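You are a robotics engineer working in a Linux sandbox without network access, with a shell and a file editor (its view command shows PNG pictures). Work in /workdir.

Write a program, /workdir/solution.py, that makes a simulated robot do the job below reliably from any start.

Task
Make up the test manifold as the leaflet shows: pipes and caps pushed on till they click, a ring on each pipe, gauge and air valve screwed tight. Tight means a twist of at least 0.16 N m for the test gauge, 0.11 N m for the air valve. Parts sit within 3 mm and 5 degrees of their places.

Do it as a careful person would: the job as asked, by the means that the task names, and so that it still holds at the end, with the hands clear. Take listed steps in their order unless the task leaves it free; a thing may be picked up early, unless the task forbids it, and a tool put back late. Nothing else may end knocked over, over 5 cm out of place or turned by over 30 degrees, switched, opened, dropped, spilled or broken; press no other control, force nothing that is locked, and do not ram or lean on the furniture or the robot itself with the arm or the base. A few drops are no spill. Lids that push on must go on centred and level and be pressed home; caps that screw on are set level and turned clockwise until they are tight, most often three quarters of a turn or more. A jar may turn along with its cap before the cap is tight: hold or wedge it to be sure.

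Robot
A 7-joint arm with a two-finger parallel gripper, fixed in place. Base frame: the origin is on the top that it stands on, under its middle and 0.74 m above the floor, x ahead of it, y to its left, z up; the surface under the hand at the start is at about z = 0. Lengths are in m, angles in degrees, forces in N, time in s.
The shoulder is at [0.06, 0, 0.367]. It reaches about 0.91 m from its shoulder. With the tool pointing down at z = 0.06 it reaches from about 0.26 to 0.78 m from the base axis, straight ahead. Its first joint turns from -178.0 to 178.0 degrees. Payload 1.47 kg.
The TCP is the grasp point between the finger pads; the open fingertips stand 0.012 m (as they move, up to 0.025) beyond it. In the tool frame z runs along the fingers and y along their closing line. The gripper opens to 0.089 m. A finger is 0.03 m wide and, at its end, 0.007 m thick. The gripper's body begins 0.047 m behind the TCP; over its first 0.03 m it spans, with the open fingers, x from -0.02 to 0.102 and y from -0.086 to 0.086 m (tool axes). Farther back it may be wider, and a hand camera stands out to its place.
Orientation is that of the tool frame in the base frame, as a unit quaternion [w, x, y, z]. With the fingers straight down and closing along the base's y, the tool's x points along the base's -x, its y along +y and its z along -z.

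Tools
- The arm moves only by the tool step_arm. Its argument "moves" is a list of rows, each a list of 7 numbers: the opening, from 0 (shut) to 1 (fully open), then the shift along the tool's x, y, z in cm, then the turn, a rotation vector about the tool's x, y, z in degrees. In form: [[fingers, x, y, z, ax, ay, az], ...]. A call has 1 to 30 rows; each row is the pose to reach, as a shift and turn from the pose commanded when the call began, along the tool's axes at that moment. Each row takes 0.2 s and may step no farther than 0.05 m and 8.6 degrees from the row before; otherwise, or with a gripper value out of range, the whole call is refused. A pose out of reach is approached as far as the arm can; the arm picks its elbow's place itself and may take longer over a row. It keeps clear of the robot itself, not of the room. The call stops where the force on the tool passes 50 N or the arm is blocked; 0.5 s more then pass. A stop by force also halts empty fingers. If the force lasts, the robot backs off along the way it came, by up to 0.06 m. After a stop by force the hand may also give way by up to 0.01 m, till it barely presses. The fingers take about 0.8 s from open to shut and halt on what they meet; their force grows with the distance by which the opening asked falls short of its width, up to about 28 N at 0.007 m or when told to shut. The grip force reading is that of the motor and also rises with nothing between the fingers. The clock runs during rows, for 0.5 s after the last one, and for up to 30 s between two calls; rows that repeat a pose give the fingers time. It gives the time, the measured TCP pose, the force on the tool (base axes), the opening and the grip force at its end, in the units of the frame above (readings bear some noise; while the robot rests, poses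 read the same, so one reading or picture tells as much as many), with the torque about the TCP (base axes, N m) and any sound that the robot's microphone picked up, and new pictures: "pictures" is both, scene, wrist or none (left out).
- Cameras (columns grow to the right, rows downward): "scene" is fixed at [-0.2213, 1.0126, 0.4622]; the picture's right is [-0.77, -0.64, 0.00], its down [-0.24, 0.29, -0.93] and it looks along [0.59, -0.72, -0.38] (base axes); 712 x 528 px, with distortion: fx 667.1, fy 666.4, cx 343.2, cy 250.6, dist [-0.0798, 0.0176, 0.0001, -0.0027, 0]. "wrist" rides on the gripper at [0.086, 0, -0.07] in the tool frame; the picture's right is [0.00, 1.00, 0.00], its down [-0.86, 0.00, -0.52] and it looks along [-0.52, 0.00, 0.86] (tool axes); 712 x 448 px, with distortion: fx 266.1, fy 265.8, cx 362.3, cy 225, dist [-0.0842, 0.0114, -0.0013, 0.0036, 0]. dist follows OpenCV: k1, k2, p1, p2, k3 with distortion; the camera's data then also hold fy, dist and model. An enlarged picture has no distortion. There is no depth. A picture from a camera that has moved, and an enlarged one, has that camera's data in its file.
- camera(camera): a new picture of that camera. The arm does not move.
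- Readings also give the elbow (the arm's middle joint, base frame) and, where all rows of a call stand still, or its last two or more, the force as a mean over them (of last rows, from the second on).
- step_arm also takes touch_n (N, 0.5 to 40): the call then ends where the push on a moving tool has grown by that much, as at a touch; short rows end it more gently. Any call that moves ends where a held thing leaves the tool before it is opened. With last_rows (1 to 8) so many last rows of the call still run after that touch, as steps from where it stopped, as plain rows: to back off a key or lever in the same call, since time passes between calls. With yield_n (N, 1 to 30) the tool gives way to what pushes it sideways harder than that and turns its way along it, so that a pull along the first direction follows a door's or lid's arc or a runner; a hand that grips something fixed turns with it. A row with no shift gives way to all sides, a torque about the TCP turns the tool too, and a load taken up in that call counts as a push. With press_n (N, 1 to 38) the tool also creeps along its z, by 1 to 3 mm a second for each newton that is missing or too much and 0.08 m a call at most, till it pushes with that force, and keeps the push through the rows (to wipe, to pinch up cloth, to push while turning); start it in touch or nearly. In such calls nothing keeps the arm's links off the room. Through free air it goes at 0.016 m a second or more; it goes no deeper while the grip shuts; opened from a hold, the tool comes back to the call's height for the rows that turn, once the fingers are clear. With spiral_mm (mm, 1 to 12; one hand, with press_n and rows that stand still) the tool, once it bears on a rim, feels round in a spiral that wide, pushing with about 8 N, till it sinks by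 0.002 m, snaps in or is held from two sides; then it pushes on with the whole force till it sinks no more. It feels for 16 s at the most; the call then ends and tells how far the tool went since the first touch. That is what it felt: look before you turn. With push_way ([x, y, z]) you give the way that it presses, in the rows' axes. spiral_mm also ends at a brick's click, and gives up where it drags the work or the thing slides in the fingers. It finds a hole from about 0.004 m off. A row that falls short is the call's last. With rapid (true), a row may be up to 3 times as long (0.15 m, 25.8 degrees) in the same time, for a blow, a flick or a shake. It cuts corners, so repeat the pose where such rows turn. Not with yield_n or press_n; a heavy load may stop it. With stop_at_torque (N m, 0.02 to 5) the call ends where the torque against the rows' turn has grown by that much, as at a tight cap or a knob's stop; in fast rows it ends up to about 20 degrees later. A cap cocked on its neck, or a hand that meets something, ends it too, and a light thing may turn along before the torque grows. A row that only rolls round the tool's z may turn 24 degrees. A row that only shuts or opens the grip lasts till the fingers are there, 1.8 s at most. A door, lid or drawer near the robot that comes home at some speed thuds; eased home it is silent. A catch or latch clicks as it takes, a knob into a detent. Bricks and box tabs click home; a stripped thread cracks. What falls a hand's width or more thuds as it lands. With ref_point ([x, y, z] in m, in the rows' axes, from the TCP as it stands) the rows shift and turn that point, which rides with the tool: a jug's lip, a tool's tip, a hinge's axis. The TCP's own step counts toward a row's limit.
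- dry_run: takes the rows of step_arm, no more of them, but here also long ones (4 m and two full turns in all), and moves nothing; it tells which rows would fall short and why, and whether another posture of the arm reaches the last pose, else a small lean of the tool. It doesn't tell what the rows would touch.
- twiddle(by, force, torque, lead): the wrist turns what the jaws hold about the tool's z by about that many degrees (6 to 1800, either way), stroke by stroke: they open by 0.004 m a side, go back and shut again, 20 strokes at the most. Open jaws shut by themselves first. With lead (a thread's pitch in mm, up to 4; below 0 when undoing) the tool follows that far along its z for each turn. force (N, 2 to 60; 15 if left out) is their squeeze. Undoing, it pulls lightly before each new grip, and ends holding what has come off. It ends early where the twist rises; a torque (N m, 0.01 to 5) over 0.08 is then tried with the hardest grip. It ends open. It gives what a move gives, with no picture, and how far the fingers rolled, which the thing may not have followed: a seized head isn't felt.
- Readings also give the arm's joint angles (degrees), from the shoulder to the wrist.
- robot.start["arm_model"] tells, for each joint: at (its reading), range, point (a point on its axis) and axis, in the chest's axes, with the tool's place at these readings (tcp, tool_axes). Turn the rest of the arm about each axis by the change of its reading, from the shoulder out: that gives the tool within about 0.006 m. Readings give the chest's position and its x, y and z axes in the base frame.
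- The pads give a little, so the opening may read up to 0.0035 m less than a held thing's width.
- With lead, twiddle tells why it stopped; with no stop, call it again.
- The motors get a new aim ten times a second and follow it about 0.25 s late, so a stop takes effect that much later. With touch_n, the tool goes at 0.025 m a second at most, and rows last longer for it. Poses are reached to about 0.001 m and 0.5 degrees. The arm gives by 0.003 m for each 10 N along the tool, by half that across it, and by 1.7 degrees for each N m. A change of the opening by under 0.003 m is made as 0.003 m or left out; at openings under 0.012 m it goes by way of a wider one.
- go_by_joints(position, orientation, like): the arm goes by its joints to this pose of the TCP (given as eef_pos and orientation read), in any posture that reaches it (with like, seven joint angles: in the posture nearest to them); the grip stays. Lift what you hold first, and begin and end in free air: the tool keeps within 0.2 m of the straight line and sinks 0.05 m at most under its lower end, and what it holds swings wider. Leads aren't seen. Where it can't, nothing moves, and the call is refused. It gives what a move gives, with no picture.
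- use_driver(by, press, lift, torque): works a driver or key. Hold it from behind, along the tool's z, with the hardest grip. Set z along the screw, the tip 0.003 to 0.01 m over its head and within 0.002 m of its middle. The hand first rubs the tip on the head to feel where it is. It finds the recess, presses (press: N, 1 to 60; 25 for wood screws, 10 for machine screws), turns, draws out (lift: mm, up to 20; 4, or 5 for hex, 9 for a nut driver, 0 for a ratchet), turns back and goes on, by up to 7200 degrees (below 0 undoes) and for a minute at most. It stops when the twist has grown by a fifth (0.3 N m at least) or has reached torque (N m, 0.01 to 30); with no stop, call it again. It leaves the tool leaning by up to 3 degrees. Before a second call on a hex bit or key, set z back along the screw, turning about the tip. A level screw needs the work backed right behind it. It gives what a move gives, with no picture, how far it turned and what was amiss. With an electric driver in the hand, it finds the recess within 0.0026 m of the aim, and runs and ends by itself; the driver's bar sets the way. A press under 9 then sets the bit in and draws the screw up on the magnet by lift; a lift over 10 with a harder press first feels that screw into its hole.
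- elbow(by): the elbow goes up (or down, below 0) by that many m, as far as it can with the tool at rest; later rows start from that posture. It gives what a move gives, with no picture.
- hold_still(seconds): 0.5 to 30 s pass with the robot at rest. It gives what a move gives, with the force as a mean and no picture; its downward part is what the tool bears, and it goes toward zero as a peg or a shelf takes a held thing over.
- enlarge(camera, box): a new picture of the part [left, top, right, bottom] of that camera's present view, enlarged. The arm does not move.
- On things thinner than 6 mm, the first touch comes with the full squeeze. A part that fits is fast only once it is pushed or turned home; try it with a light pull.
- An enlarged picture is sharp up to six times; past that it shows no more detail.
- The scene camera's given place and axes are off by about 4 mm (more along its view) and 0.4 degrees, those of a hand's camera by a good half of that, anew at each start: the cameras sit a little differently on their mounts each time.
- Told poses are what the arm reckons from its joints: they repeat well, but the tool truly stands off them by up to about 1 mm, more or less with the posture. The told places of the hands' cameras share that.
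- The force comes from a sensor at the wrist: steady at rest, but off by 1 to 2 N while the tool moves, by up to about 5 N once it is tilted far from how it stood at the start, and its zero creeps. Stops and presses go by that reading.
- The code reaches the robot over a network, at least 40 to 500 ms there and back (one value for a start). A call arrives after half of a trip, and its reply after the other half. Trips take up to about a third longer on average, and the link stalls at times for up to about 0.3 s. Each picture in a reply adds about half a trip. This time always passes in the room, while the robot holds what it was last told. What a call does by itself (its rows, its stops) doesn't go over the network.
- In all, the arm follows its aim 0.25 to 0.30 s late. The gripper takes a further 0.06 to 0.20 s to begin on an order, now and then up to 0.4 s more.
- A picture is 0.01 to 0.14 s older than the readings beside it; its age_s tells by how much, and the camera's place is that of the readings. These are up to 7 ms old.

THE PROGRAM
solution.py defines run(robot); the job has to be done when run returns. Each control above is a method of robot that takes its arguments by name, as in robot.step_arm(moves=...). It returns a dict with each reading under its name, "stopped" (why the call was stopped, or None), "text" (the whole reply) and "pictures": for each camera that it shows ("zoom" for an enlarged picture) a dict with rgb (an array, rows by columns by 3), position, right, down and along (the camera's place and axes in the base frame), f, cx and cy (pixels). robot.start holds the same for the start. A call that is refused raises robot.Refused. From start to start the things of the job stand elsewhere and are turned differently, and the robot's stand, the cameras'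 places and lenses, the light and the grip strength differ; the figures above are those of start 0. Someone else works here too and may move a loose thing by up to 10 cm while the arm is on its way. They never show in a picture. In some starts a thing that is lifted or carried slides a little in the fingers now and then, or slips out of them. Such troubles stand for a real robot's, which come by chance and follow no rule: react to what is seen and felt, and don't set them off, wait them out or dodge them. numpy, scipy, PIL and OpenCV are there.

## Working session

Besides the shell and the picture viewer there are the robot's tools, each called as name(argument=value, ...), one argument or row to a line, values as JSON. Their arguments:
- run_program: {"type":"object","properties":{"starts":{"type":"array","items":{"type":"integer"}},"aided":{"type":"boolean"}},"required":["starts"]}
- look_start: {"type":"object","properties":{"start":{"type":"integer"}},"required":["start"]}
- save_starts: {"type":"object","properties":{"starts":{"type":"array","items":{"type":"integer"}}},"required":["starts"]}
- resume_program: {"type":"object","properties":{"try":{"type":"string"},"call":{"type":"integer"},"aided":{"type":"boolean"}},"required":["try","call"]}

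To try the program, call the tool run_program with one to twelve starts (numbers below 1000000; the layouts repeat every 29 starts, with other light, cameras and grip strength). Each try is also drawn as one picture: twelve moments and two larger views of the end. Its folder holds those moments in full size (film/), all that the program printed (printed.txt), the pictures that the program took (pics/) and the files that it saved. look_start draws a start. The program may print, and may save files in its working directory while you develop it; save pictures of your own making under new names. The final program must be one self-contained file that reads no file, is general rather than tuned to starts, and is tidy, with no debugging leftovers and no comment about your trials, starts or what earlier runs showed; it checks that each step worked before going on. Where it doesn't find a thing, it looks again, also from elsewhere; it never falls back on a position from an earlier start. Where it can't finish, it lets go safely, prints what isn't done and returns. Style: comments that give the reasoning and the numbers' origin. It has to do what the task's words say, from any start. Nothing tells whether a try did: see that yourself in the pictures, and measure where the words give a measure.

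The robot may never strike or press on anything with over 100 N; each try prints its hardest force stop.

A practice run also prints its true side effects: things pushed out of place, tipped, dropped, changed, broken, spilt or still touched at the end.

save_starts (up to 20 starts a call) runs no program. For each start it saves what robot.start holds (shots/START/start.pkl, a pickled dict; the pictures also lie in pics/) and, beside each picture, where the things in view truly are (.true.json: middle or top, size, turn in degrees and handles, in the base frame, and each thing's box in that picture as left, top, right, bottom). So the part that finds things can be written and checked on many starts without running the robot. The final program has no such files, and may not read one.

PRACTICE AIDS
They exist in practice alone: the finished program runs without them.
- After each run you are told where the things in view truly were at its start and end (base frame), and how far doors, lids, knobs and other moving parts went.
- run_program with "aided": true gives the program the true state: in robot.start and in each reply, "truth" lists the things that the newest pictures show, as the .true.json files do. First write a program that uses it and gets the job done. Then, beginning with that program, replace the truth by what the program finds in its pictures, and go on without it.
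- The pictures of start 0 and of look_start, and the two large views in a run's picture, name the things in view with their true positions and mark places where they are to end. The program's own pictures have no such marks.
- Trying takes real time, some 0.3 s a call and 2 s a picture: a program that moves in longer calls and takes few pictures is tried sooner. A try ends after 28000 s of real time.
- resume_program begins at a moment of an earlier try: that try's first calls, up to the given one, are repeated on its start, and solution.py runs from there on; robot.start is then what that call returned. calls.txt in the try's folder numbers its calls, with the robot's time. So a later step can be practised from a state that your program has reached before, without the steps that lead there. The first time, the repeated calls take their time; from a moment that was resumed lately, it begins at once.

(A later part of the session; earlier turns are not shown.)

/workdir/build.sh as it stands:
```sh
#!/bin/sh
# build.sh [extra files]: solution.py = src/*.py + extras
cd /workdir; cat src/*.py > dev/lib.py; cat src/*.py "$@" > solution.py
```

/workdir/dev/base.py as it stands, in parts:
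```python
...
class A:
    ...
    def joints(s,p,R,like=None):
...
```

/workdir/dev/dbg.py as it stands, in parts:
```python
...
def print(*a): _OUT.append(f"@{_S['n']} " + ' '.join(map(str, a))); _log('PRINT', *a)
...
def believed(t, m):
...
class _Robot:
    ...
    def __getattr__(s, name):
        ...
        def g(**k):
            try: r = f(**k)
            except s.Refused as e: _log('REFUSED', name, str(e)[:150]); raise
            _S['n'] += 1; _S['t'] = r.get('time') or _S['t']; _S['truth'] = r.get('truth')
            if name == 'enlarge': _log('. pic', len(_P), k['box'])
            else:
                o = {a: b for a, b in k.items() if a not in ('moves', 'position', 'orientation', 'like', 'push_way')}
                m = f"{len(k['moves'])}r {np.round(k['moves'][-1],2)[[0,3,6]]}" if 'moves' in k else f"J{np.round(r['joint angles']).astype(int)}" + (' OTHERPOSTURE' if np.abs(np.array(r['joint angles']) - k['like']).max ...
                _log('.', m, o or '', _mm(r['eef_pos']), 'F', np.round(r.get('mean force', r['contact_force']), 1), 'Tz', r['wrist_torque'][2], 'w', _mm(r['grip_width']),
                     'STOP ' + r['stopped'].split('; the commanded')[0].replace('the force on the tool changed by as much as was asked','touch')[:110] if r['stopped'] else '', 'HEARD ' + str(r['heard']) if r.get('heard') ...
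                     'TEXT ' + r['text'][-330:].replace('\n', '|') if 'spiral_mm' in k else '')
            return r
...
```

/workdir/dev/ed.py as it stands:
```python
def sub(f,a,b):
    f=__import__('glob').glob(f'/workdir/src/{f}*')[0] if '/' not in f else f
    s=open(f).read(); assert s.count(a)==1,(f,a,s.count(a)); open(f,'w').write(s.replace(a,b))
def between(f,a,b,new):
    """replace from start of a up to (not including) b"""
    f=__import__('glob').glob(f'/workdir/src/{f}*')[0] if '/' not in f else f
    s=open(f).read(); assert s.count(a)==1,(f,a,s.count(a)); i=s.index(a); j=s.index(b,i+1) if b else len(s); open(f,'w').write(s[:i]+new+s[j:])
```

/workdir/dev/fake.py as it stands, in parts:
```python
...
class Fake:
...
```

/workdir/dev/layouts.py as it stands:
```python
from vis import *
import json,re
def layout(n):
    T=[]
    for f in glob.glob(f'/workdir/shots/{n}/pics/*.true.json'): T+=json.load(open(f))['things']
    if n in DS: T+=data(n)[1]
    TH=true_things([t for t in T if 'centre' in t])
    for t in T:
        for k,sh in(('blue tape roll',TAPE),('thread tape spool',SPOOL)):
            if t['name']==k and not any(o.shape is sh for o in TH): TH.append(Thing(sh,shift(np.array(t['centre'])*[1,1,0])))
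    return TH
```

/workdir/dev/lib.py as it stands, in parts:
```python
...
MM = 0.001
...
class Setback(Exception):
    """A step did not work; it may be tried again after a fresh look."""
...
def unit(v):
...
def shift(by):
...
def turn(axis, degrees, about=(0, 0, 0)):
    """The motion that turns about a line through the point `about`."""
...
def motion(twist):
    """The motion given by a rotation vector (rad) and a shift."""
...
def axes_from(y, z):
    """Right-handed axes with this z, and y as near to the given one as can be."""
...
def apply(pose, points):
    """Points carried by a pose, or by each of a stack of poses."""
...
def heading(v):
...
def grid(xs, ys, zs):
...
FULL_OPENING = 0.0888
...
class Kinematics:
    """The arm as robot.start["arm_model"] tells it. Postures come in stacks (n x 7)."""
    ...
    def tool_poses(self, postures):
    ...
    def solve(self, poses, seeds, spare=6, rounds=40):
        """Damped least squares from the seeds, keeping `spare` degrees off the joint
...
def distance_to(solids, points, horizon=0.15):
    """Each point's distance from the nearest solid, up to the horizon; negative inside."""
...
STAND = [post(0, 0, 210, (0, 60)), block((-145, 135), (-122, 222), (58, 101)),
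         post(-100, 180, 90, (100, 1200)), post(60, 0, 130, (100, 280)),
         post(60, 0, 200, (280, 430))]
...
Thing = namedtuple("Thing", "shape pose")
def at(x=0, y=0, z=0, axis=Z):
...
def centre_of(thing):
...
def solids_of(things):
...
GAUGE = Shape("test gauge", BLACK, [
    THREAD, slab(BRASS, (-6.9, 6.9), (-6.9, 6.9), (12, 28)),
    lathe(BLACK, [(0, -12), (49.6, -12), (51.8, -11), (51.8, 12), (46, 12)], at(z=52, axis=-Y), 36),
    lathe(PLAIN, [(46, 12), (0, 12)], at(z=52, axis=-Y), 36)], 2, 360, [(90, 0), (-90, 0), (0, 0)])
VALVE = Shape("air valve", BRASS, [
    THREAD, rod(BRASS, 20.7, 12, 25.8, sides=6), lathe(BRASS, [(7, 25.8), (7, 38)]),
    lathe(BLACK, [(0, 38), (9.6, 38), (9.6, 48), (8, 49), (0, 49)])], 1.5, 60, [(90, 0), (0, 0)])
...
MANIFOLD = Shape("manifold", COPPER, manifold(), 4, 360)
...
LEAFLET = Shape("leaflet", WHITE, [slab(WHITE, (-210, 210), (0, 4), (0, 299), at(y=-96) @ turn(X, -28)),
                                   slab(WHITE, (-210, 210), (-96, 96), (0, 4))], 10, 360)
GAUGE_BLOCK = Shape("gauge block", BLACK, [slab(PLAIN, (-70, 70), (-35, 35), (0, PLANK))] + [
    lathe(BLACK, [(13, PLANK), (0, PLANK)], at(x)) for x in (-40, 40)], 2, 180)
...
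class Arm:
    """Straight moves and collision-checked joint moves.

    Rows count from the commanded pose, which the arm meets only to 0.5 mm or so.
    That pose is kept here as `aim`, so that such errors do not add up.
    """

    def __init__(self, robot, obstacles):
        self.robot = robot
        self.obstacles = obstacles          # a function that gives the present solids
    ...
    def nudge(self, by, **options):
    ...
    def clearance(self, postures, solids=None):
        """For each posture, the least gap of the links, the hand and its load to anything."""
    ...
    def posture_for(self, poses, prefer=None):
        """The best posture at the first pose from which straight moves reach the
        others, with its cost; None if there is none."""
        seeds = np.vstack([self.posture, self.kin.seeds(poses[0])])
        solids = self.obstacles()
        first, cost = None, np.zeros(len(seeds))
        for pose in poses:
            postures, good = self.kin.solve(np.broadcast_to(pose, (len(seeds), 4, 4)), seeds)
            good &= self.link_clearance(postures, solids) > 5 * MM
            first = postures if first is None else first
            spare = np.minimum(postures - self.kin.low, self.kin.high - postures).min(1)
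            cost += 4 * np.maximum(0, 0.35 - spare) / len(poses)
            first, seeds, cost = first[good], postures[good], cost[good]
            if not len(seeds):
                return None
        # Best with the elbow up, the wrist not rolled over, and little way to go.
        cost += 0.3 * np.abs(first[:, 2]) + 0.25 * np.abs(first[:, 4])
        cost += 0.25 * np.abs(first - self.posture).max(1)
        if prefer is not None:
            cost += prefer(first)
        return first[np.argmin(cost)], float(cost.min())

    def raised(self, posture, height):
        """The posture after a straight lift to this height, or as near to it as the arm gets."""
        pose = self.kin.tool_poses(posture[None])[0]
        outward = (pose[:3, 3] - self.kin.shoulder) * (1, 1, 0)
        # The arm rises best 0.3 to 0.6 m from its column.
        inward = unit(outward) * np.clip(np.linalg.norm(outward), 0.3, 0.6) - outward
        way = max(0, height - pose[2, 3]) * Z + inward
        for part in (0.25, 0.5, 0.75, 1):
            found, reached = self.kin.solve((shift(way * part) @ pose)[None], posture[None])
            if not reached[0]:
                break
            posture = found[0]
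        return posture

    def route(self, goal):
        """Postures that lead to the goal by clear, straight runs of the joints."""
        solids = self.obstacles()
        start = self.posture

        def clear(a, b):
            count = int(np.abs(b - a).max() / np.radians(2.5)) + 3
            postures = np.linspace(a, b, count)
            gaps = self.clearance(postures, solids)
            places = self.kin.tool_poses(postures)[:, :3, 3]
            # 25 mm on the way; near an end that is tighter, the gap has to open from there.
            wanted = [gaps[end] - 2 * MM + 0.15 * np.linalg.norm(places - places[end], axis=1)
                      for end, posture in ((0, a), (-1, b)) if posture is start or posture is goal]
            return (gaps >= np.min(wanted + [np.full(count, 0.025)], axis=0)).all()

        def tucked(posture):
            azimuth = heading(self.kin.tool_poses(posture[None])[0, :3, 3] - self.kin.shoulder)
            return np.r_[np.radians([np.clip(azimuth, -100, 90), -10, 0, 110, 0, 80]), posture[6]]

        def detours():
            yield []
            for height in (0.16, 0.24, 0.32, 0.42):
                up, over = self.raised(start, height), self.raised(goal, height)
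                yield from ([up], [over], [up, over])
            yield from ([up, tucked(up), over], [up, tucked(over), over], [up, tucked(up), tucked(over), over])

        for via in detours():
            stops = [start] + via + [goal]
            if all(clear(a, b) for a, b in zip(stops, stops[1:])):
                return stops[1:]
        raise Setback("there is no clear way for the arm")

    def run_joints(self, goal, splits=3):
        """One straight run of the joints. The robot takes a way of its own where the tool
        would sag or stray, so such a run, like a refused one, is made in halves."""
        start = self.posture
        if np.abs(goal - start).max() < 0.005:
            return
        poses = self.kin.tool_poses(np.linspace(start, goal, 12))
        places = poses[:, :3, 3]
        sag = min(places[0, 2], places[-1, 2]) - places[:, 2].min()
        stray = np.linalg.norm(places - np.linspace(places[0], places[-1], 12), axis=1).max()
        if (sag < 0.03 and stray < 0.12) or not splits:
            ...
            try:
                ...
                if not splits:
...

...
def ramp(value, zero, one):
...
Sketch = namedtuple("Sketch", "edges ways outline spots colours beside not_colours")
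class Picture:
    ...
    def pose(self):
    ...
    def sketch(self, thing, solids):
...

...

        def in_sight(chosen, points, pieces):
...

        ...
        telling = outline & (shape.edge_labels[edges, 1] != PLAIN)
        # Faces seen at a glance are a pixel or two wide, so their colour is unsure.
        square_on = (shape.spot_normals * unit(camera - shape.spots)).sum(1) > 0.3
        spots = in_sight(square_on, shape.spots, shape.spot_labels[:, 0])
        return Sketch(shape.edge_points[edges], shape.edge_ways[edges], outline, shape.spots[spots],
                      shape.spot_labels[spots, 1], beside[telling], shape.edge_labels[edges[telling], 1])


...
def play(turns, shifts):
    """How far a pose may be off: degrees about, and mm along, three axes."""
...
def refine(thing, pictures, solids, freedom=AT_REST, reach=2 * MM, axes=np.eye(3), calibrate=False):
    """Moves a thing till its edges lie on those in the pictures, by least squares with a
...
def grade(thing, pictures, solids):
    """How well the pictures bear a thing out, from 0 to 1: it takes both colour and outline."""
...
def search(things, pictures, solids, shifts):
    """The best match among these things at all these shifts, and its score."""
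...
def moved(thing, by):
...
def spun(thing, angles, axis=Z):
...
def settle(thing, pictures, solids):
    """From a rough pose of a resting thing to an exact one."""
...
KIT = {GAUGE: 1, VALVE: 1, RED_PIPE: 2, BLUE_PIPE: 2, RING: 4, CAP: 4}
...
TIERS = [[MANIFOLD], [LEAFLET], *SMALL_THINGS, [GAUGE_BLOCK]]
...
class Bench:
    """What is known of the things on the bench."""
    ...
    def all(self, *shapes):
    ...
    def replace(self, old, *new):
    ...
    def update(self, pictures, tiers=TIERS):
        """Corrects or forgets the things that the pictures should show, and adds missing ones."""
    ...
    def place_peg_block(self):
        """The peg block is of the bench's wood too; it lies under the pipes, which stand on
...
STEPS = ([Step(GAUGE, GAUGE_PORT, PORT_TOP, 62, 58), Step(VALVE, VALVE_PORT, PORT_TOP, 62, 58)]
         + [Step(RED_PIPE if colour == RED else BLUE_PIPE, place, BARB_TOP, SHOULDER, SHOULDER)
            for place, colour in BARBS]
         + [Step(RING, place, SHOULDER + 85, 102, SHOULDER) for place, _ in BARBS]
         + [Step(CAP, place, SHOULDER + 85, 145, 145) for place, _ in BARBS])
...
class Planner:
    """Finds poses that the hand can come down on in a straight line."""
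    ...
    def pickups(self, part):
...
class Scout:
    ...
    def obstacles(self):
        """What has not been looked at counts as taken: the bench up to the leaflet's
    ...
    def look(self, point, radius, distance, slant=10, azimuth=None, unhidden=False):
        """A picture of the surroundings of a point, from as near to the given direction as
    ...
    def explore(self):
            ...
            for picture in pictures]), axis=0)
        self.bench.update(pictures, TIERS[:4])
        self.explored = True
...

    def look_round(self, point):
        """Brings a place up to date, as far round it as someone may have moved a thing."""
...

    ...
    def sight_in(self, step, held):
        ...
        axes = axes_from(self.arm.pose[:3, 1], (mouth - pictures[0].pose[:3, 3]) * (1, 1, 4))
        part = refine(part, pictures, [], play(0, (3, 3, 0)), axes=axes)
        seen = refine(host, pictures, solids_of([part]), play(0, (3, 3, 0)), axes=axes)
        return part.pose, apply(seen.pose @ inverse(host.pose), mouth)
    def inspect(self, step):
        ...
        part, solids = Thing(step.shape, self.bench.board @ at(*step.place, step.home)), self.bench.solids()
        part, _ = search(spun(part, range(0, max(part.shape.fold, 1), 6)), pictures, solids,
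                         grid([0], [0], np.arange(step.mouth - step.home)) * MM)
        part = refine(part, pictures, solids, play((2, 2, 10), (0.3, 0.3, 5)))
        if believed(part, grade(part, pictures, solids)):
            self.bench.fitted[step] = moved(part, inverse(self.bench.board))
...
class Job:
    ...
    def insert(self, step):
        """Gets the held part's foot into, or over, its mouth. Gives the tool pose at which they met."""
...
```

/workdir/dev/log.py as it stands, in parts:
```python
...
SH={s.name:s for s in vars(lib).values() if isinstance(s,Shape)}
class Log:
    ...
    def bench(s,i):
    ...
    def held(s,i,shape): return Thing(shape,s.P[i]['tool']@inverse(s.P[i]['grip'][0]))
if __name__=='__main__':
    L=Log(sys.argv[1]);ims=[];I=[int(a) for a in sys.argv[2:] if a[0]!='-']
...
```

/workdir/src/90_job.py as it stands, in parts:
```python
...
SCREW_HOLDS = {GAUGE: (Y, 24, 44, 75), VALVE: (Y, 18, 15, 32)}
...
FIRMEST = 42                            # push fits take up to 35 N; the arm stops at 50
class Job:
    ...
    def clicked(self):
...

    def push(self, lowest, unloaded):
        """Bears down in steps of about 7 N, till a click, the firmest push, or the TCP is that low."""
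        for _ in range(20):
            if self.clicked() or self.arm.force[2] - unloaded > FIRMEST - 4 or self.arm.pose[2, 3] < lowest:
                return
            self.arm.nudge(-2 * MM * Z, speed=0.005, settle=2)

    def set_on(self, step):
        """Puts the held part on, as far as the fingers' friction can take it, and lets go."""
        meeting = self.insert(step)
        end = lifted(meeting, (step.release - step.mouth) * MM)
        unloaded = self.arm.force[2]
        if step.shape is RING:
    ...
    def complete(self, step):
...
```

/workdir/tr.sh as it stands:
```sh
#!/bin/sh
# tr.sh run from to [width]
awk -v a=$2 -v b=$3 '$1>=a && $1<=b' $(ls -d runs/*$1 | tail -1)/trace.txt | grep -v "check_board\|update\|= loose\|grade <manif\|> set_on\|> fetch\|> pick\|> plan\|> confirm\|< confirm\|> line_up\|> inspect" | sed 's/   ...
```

View /workdir/tmp/a.png

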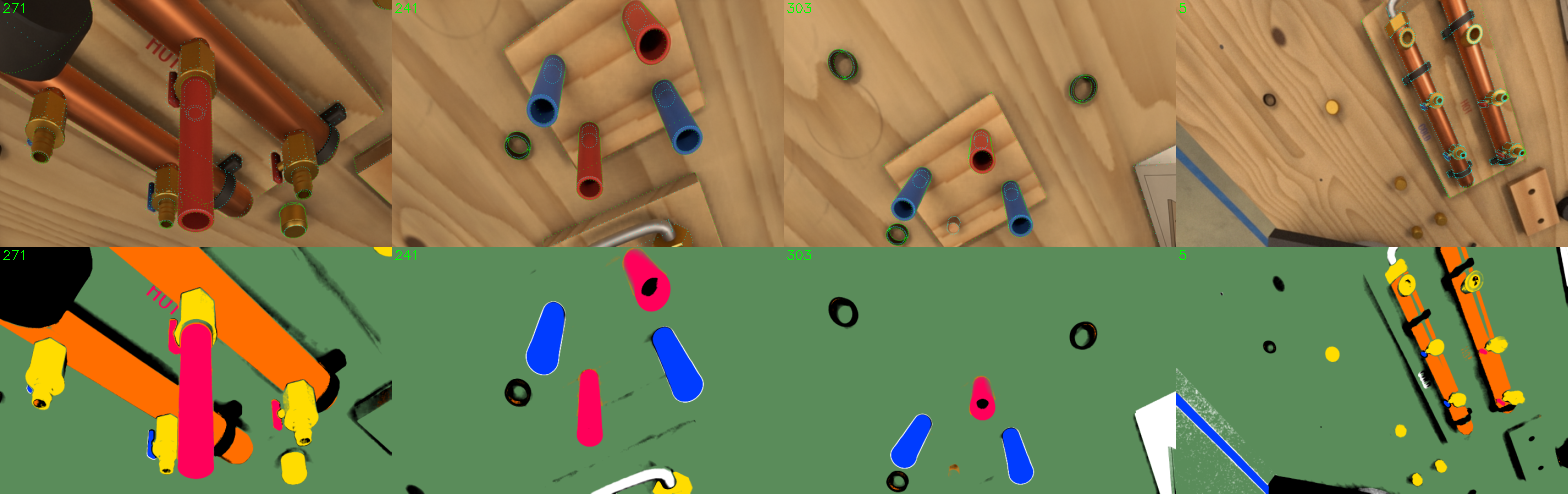

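```bash
cd /workdir && PYTHONPATH=dev python - <<'E'
from ed import *
between('50','        # Faces seen at a glance','        return Sketch(','''        # Faces seen at a glance are a pixel or two wide, so they count only if there are no others.
        square = (shape.spot_normals * unit(camera - shape.spots)).sum(1)
        spots = in_sight(square > np.clip(np.percentile(square, 80) / 2, 0, 0.3), shape.spots, shape.spot_labels[:, 0])
''')
between('80','        self.bench.update(pictures, TIERS[:4])','    def look_round','''        self.calibrate(pictures)
        self.bench.update(pictures, TIERS[1:3])
        self.explored = True
        sides, board = [], self.bench.board
        for side in range(0, 360, 90):
            with contextlib.suppress(Setback):
                sides.append(self.look(apply(board, 0.08 * Z), 0.12, 0.27, 35, heading(board[:3, 0]) + side))
        self.calibrate(pictures + sides)
        self.bench.loose = self.bench.all(MANIFOLD)
        self.bench.update(pictures, TIERS[1:])

    def calibrate(self, pictures):
        board, = self.bench.all(MANIFOLD)
        better = settle(board, pictures, STAND)
        self.bench.replace(board, refine(better, pictures, STAND, reach=4 * MM, calibrate=True))

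''')
between('80','        part, _ = search(spun(part','        if believed(part','''        found, _ = search(spun(part, range(0, max(part.shape.fold, 1), 6)), pictures, solids,
                          grid([0], [0], np.arange(step.mouth - step.home)) * MM)
        at_home = moved(found, shift(part.pose[:3, 3] - found.pose[:3, 3]))
        part = max((refine(thing, pictures, solids, play((0, 0, 10), (0.1, 0.1, 5))) for thing in (at_home, found)),
                   key=lambda thing: grade(thing, pictures, solids))
''')
between('90','    def push(','    def set_on','''    def push(self, lowest, unloaded):
        """Bears down in steps of about 5 N, till a click, the firmest push, or the TCP is that
        low. Under load the arm also bends sideways; 0.15 mm a newton (data sheet) undoes that."""
        for _ in range(20):
            load = self.arm.force - unloaded
            if self.clicked() or load[2] > FIRMEST - 4 or self.arm.pose[2, 3] < lowest:
                return
            self.arm.nudge(np.r_[0.15 * load[:2], -2] * MM, speed=0.005, settle=2)

''')
s=open('/workdir/src/90_job.py').read().replace('unloaded = self.arm.force[2]','unloaded = self.arm.force');open('/workdir/src/90_job.py','w').write(s)
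E
./build.sh dev/dbg.py; cat > dev/dry.py <<'E'
"""whole job with a kinematic fake robot and perfect vision: dry.py layout..."""
from log import *
from layouts import layout
import time,traceback,os
np.set_printoptions(suppress=True,linewidth=200)
class Kin(Fake):
    def __init__(s,n):
        super().__init__(n);s.k=Kinematics(s.start);s.q=np.radians(s.start['joint angles']);s.w=FULL_OPENING;s.T=s.k.tool_poses(s.q[None])[0];s.hold=.016;s.n=0;s.tz=0
    def rep(s,stopped=None):
        x,y,z,w=Rotation.from_matrix(s.T[:3,:3]).as_quat()
        return {'orientation':[w,x,y,z],'eef_pos':s.T[:3,3],'joint angles':np.degrees(s.q),'grip_width':s.w,'contact_force':[0,0,0],'wrist_torque':[0,0,s.tz],'stopped':stopped,'heard':'snap'}
    def go_by_joints(s,position,orientation,like):
        s.n+=1;s.q=np.radians(like);s.T=s.k.tool_poses(s.q[None])[0];return s.rep()
    def step_arm(s,moves,**k):
        T0=s.T
        for m in moves[::3]+moves[-1:]:
            s.T=T0@motion(np.r_[np.radians(m[4:]),np.array(m[1:4])/100]);q,ok=s.k.solve(s.T[None],s.q[None],spare=0);s.q=q[0]
        if not ok[0]: s.job.notes.append('SHORT')
        s.w=m[0]*FULL_OPENING or s.hold;s.tz=0 if m[0] else 1
        return s.rep()
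def bench_of(n):
    for d in sorted(glob.glob('/workdir/runs/*/log.pkl'))[::-1]:
        if int(d.split('start')[1].split('/')[0])%29==n:
            f=d.replace('log.pkl','bench.pkl')
            if not os.path.exists(f):
                P=pickle.load(open(d,'rb'));pickle.dump(max((p['loose'] for p in P[:16]),key=len),open(f,'wb'))
            L=[Thing(SH[a],p) for a,p in pickle.load(open(f,'rb'))]
            if len(L)>17: return L
    L=layout(n);b=[t for t in L if t.shape is MANIFOLD]
    if not b: return None
    if not any(t.shape is LEAFLET for t in L): L.append(Thing(LEAFLET,b[0].pose@at(0,283)))
    rng=np.random.default_rng(n)
    for sh,c in KIT.items():
        while sum(t.shape is sh for t in L)<c:
            R=turn(Z,rng.uniform(0,360))@turn(X,sh.rests[0][0]);P=b[0].pose@at(rng.uniform(-420,470),rng.uniform(-300,150))@shift(-apply(R,sh.corners)[:,2].min()*Z)@R
            if distance_to(STAND+solids_of(L),P[:3,3]+np.array([[0,0,.01],[0,0,.07]])).min()>.06 and np.hypot(*P[:2,3])<.78: L.append(Thing(sh,P))
    return L
def dry(n):
    L=bench_of(n)
    if not L: return
    r=Kin(n);J=Job(r);r.job=J;S=J.scout;B=J.bench;B.loose=L;B.place_peg_block();S.explored=True;J.notes=[];A=J.arm
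    S.eye.shoot=lambda p:None;B.update=lambda *a:None;S.check_board=lambda *a:None
    def confirm(t,but):
        r.hold=A.opening-12*MM if not isinstance(but,Step) else SCREW_HOLDS[t.shape][1]*MM
        return t
    S.confirm=confirm
    S.sight_in=lambda st,held:(A.pose@held,apply(B.board,np.array([*st.place,st.mouth])*MM))
    def inspect(st):
        S.look(apply(B.board,np.array([*st.place,(st.home+st.mouth)/2])*MM)+st.shape.middle,.07,.22,45,unhidden=True)
        B.fitted[st]=Thing(st.shape,at(*st.place,st.home));return B.fitted[st]
    S.inspect=inspect
    rt=A.route
    def route(goal):
        try: return rt(goal)
        except Setback:
            P=A.kin.tool_poses(np.array([A.posture,goal]));J.notes.append(f"NOROUTE {traceback.extract_stack()[-4].name} {(P[:,:3,3]*1000).round().tolist()} gaps {(A.clearance(np.array([A.posture,goal]))*1000).round()} {np.degrees(A.posture).round()} {np.degrees(goal).round()}");raise
    A.route=route;lib.print=lambda *a:J.notes.append(a[0]) if 'clear way' not in a[0] else 0
    t0=time.time();A.nudge(max(0,.36-A.pose[2,3])*Z)
    for st in STEPS:
        try: J.complete(st)
        except Setback as e: J.notes.append('GAVE UP '+st.shape.name);A.load=None;B.fitted[st]=Thing(st.shape,at(*st.place,st.home))
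    print(n,f'{time.time()-t0:.0f}s',r.n,'joint moves',*['\n   '+x for x in list(dict.fromkeys(J.notes))[:int(os.environ.get('N',4))]],flush=True)
if __name__=='__main__':
    for n in sys.argv[1:]: dry(int(n))
E
cat > two.sh <<'E'
#!/bin/bash
# two.sh script args...: runs script on half of the args in each of two processes
export OMP_NUM_THREADS=1 OPENBLAS_NUM_THREADS=1; s=$1; shift; a=("$@"); h=$(( (${#a[@]}+1)/2 ))
timeout ${T:-560} python $s "${a[@]:0:$h}" > tmp/a.txt 2>&1 & timeout ${T:-560} python $s "${a[@]:$h}" > tmp/b.txt 2>&1; wait; cat tmp/a.txt tmp/b.txt
E
chmod +x two.sh; ./two.sh dev/dry.py 0 3 4 7
```

```text
0 44s 106 joint moves
3 59s 101 joint moves
4 52s 102 joint moves 
   NOROUTE locate [[347.0, -227.0, 275.0], [276.0, -57.0, 176.0]] gaps [44. 26.] [-38.  10.  -0. 113.   0.  89.   0.] [ -9. -15.  -0. 159.  -8.  57. -13.] 
   NOROUTE locate [[433.0, -173.0, 270.0], [240.0, -72.0, 180.0]] gaps [44. 44.] [-25.  19.  -0. 102.   0.  91.   0.] [ -35.    0.   -1.  148. -167.  -41. -147.] 
   NOROUTE locate [[428.0, -271.0, 270.0], [240.0, -72.0, 180.0]] gaps [44. 44.] [-36.  28.  -0.  89.   0.  96.   0.] [ -35.    0.   -1.  148. -167.  -41. -147.] 
   NOROUTE locate [[354.0, -127.0, 270.0], [240.0, -72.0, 180.0]] gaps [44. 44.] [-23.   2.  -0. 124.   0.  86.   0.] [ -35.    0.   -1.  148. -167.  -41. -147.]
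7 39s 89 joint moves
```

```bash
cd /workdir && PYTHONPATH=dev python - <<'E'
from ed import *
between('40','    def raised(','    def run_joints','''    def raised(self, posture, height):
        """The posture after a lift by this much, or as near to that as the arm gets."""
        pose = self.kin.tool_poses(posture[None])[0]
        outward = (pose[:3, 3] - self.kin.shoulder) * (1, 1, 0)
        # The arm rises best 0.35 to 0.6 m from its column, so a high lift heads there.
        aside = unit(outward) * np.clip(np.linalg.norm(outward), 0.35, 0.6) - outward
        way = height * Z + aside * ramp(height, 0.04, 0.2)
        for part in (0.25, 0.5, 0.75, 1):
            found, reached = self.kin.solve((shift(way * part) @ pose)[None], posture[None])
            if not reached[0]:
                break
            posture = found[0]
        return posture

    def stopovers(self, ends):
        """Postures worth passing through: above the two ends, then scattered between those."""
        above = [[self.raised(end, height) for end in ends] for height in (0.06, 0.12, 0.2, 0.3)]
        yield from itertools.chain(*above)
        scatter = np.random.default_rng(0)
        for spread in np.linspace(0.1, 0.8, 400):
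            a, b = above[scatter.integers(len(above))]
            yield np.clip(a + scatter.random(7) * (b - a) + scatter.normal(0, spread, 7),
                          self.kin.low + 0.1, self.kin.high - 0.1)

    def route(self, goal):
        """Postures that lead to the goal by clear, straight runs of the joints. A tree of
        such runs grows from each end, until one stopover belongs to both."""
        solids, ends = self.obstacles(), np.array([self.posture, goal])
        end_gaps, end_places = self.clearance(ends, solids), self.kin.tool_poses(ends)[:, :3, 3]

        def clear(a, b):
            """20 mm on the way; near an end that is tighter, about as much as there."""
            postures = np.linspace(a, b, int(np.abs(b - a).max() / np.radians(2)) + 2)
            away = np.linalg.norm(self.kin.tool_poses(postures)[:, None, :3, 3] - end_places, axis=2)
            wanted = (end_gaps - 3 * MM + 0.15 * np.maximum(0, away - 0.06)).min(1)
            return (self.clearance(postures, solids) >= np.minimum(wanted, 20 * MM)).all()

        if clear(*ends):
            return [goal]
        trees = [[[end]] for end in ends]
        for stop in filter(lambda posture: clear(posture, posture), self.stopovers(ends)):
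            joined = []
            for tree in trees:
                nearest = sorted(tree[1:], key=lambda path: np.linalg.norm(path[-1] - stop))[:3]
                path = next((path for path in tree[:1] + sorted(nearest, key=len) if clear(path[-1], stop)), None)
                if path:
                    tree.append(path + [stop])
                    joined.append(path)
            if len(joined) == 2:
                return joined[0][1:] + [stop] + joined[1][::-1]
        raise Setback("there is no clear way for the arm")

''')
sub('/workdir/dev/dry.py','''        try: return rt(goal)
''','''        try:
            t=time.time();R=rt(goal)
            if time.time()-t>3 or len(R)>3: J.notes.append(f'slow route {time.time()-t:.0f}s {len(R)} stops {traceback.extract_stack()[-4].name} {np.degrees(A.posture).round()} {np.degrees(goal).round()}')
            return R
''')
E
./build.sh dev/dbg.py; ./two.sh dev/dry.py 0 1 2 3 4 5 6 7 8 10 11 12 13 14
```

```text
0 42s 98 joint moves
1 62s 97 joint moves
2 63s 85 joint moves
3 54s 98 joint moves
4 61s 99 joint moves 
   slow route 22s 6 stops pick [ -9. -15.  -0. 159.  -8.  57. -13.] [  19.   10.  -49.  157. -154.  -18.  128.]
5 41s 84 joint moves
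6 44s 94 joint moves
7 40s 86 joint moves
8 25s 84 joint moves
10 47s 99 joint moves 
   slow route 1s 4 stops insert [ -47.   36.   -3.  161. -100.  -41.  -24.] [-15.  60.  56. 100.   1.  63.  27.]
11 46s 82 joint moves
12 27s 85 joint moves
13 45s 87 joint moves
14 59s 95 joint moves 
   slow route 2s 6 stops pick [-28. -17.   0. 158.  -8.  60. -13.] [   0.   10.  -48.  157. -154.  -18.   -4.] 
   slow route 13s 2 stops insert [  10.   13.  -61.  158. -145.  -19.  -16.] [-43. -14.   0. 151.   0.  43. 152.]
```

```bash
cd /workdir && ./two.sh dev/dry.py 15 16 17 18 19 20 21 22 23 24 25 26 27 28; grep -h INHAND runs/015*/trace.txt | sed 's/  */ /g' | cut -d' ' -f5- | awk '{print}' | python3 -c "
import sys,re,numpy as np
R={}
for l in sys.stdin:
    v=[np.array(x.split(),float) for x in re.findall(r'\[([^]]*)\]',l)];R.setdefault(l.split(' true')[0],[]).append([np.linalg.norm(v[0]),np.linalg.norm(v[1]),int(l.split('tilt')[1].split()[0])])
    if np.linalg.norm(v[0])>1.8 or int(l.split('tilt')[1].split()[0])>1: print(l.strip())
for k,v in R.items(): print(k,len(v),np.mean(v,0).round(1),np.max(v,0).round(1))
"; grep -c spiral_mm runs/015*/trace.txt; grep -h "OTHERPOSTURE\|REFUSED" runs/015*/trace.txt | cut -c1-150 | head -5
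```

```text
15 74s 77 joint moves
16 41s 77 joint moves
17 44s 89 joint moves
18 74s 113 joint moves 
   air valve: no air valve is found that the hand can take 
   GAVE UP air valve
19 59s 84 joint moves
20 44s 81 joint moves
21 42s 86 joint moves
22 47s 96 joint moves 
   slow route 1s 4 stops insert [ -75.   58.   46.  109.   11.   63. -131.] [ 72.  25.  -1. 123. -48.  41. -54.]
23 47s 101 joint moves 
   slow route 1s 4 stops insert [-53.  42.  83. 165. 123. -41. -94.] [ 43. -24.   1. 160. -22.  41. -90.]
24 47s 90 joint moves
25 39s 81 joint moves
26 44s 90 joint moves
27 48s 96 joint moves
28 76s 86 joint moves 
   slow route 14s 3 stops pick [ 36. -24.  -0. 165.  -0.  51.  -0.] [ -1.  15.  47. 152. 148. -21. -87.] 
   NOROUTE insert [[238.0, 129.0, 97.0], [310.0, 150.0, 219.0]] gaps [21. 20.] [ -9.  17.  57. 153. 139. -22. -77.] [ 31. -26.  -0. 161.  -0.  45. -89.]
cap true-prior [-0.3 0.7 -3.4] true-fit [ 2.7 -1.4 -2.8] tilt 0 fit 0 pic 84
cap true-prior [ 1.8 -1.6 -2.6] true-fit [ 1.6 -1.5 -2.6] tilt 0 fit 0 pic 85
test gauge 5 [0.8 1.  0.2] [1.4 1.7 1. ]
air valve 5 [0.7 1.5 0. ] [1.4 2.2 0. ]
red pipe 8 [0.9 0.8 0.1] [1.7 1.4 1. ]
blue pipe 2 [0.6 1.1 0. ] [0.6 1.4 0. ]
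ring 4 [0.7 0.9 0. ] [0.9 1.2 0. ]
cap 4 [2.3 2.6 0. ] [3.5 4.1 0. ]
runs/015_start0/trace.txt:0
runs/015_start18/trace.txt:0
runs/015_start3/trace.txt:0
runs/015_start4/trace.txt:0
runs/015_start5/trace.txt:0
runs/015_start7/trace.txt:4
  54  128.4    REFUSED go_by_joints it found no way there; nothing moved
  55  130.2    REFUSED go_by_joints it found no way there; nothing moved
 171  371.8    REFUSED go_by_joints it found no way there; nothing moved
  32   68.3   . J[ 15   2  20 124   8  75  18] OTHERPOSTURE  [348.8 233.7 267.9] F [0.3 0.1 0. ] Tz 0.0 w 88.8   
  48  110.6    REFUSED go_by_joints it found no way there; nothing moved
```

```bash
cd /workdir && PYTHONPATH=dev python - <<'E'
from ed import *
sub('40','''            """20 mm on the way; near an end that is tighter, about as much as there."""''','''            """20 mm on the way, half of that near the ends, or less where an end is tighter."""''')
sub('40','(end_gaps - 3 * MM + 0.15 *','(np.minimum(end_gaps - 3 * MM, 10 * MM) + 0.15 *')
sub('40','''        cost += 0.3 * np.abs(first[:, 2]) + 0.25 * np.abs(first[:, 4])
''','''        cost += 0.3 * np.abs(first[:, 2]) + 0.25 * np.abs(first[:, 4]) + 1.5 * (np.abs(first[:, 4]) > 2)
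''')
sub('80','''        part = refine(part, pictures, [], play(0, (3, 3, 0)), axes=axes)
''','''        kept = refine(part, pictures, [], play(0, (3, 3, 0)), axes=axes)
        # A part that has slid down between the pads looks as if it were off sideways,
        # but by more than a pickup errs.
        slid, _ = search([part], pictures, [], grid([0], [0], -np.arange(14)) * MM)
        slid = refine(slid, pictures, [], play(0, (0, 3, 5)), axes=axes_from(self.arm.pose[:3, 1], Z))
        has_slid = part.pose[2, 3] - slid.pose[2, 3] > 2 * MM and grade(slid, pictures, []) > grade(kept, pictures, [])
        part = slid if has_slid else kept
''')
E
./build.sh dev/dbg.py; cat > tmp/u5.py <<'E'
import sys; sys.path.insert(0,'dev')
from dry import *
B=Bench();B.loose=bench_of(18);arm=Arm(Fake(18),B.solids);pl=Planner(arm,B)
for t in B.all(VALVE,GAUGE_BLOCK,GAUGE): print(t.shape.name,(centre_of(t)*1000).round(),t.pose[:3,2].round(2),heading(t.pose[:3,0]))
v=B.all(VALVE)[0];print([(round(p.cost,1),p.grip.width) for p in itertools.islice(pl.pickups(v),5)])
E
export OMP_NUM_THREADS=1 OPENBLAS_NUM_THREADS=1; python tmp/u5.py; ./two.sh dev/dry.py 28 4 14 23;  ./tr.sh 015_start7 1 600 150 | grep -B1 -A1 spiral | cut -c1-140; grep -h spiral runs/015_start7/trace.txt | sed 's/.*STOP//; s/TEXT.*//' | cut -c1-100
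```

```text
test gauge [467. -37.  12.] [-0.54 -0.84 -0.  ] -32.60536196620755
air valve [ 393. -119.    9.] [ 0.99 -0.11 -0.  ] 83.77172396940172
gauge block [361. -41.   9.] [ 0. -0.  1.] -91.39071333828026
[]
28 40s 82 joint moves 
   slow route 0s 4 stops insert [ -9.  17.  57. 153. 139. -22. -77.] [ 31. -26.  -0. 161.  -0.  45. -89.]
4 63s 93 joint moves 
   slow route 19s 5 stops pick [ -9. -15.  -0. 159.  -8.  57. -13.] [  19.   10.  -49.  157. -154.  -18.  128.]
14 49s 85 joint moves
23 48s 96 joint moves 
   slow route 1s 4 stops pick [ 25.  43.  49. 130. 141. -64.  24.] [ -2.  -2.  -0. 170.  20.  41.   8.] 
   slow route 0s 4 stops insert [  1.  -2.  -4. 170.  20.  41.   8.] [ 55. -17.   0. 155. -37.  54. -54.]
354 . 8r [ 0. 1. -0.] {'touch_n': 4} [337.9 297. 194.3] F [ 0.1 -0.1 0.7] Tz 0.0 w 20.0 STOP  6: touch 
355 . 2r [ 0. 0. -0.] {'press_n': 8, 'spiral_mm': 4} [339.3 296.4 120.8] F [-0.2 -0.2 2.9] Tz 0.0 w 20.0 STOP  2: it sank and bears again, o
355 < insert P[339.3 296.4 194.5]z[ 0. 0. -1.]x-15
--
445 . 8r [0. 0.96 0. ] {'touch_n': 4} [257.2 253.9 196.5] F [ 0.1 0.1 -0.1] Tz -0.01 w 20.4 STOP  6: touch 
446 . 2r [0. 0. 0.] {'press_n': 8, 'spiral_mm': 4} [255.1 254. 122. ] F [ 0.6 -0.5 6.2] Tz 0.08 w 20.4 TEXT orce: 28.2|joint angles: [45.9, 
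446 < insert P[255.1 254. 197.2]z[-0.19 0.21 -0.96]x-48
--
483 . 8r [ 0. 0.87 -0. ] {'touch_n': 4} [340.6 294.6 198.2] F [0.6 0. 1. ] Tz 0.02 w 24.4 STOP  6: touch 
484 . 2r [ 0. 0. -0.] {'press_n': 8, 'spiral_mm': 4} [339.7 294.3 178.2] F [-1. -0.4 4.5] Tz 0.02 w 24.4 STOP  2: it sank and bears again, o
484 < insert P[339.7 294.3 198.5]z[-0.43 0.26 -0.87]x-30
--
548 . 8r [ 0. 1. -0.] {'touch_n': 4} [261.6 340.1 198.2] F [ 0.7 -0.6 0.5] Tz 0.01 w 24.1 STOP  5: touch 
549 . 2r [ 0. 0. -0.] {'press_n': 8, 'spiral_mm': 4} [259.1 340.2 177.2] F [ 0.8 -0.6 5.7] Tz 0.01 w 24.1 STOP  2: it sank and bears again, 
549 < insert P[259.1 340.2 195.4]z[ 0.01 0. -1. ]x165
 stopped in row 2: it sank and bears again, or is held from two sides  
 446  938.1    . 2r [0. 0. 0.] {'press_n': 8, 'spiral_mm': 4} [255.1 254.  122. ] F [ 0.6 -0.5  6.2]
 stopped in row 2: it sank and bears again, or is held from two sides  
 stopped in row 2: it sank and bears again, or is held from two sides  
```

```bash
cd /workdir && ls && wc -l src/*.py
```

```text
build.sh
dev
mont.py
pics
runs
short.sh
shots
solution.py
src
start0
tmp
tr.sh
two.sh
   33 src/00_head.py
   90 src/10_geom.py
  130 src/20_kin.py
   79 src/30_world.py
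  149 src/35_shapes.py
  209 src/40_arm.py
  155 src/50_eye.py
  166 src/55_fit.py
  109 src/60_bench.py
  188 src/70_plan.py
  175 src/80_scout.py
  259 src/90_job.py
 1742 total
```

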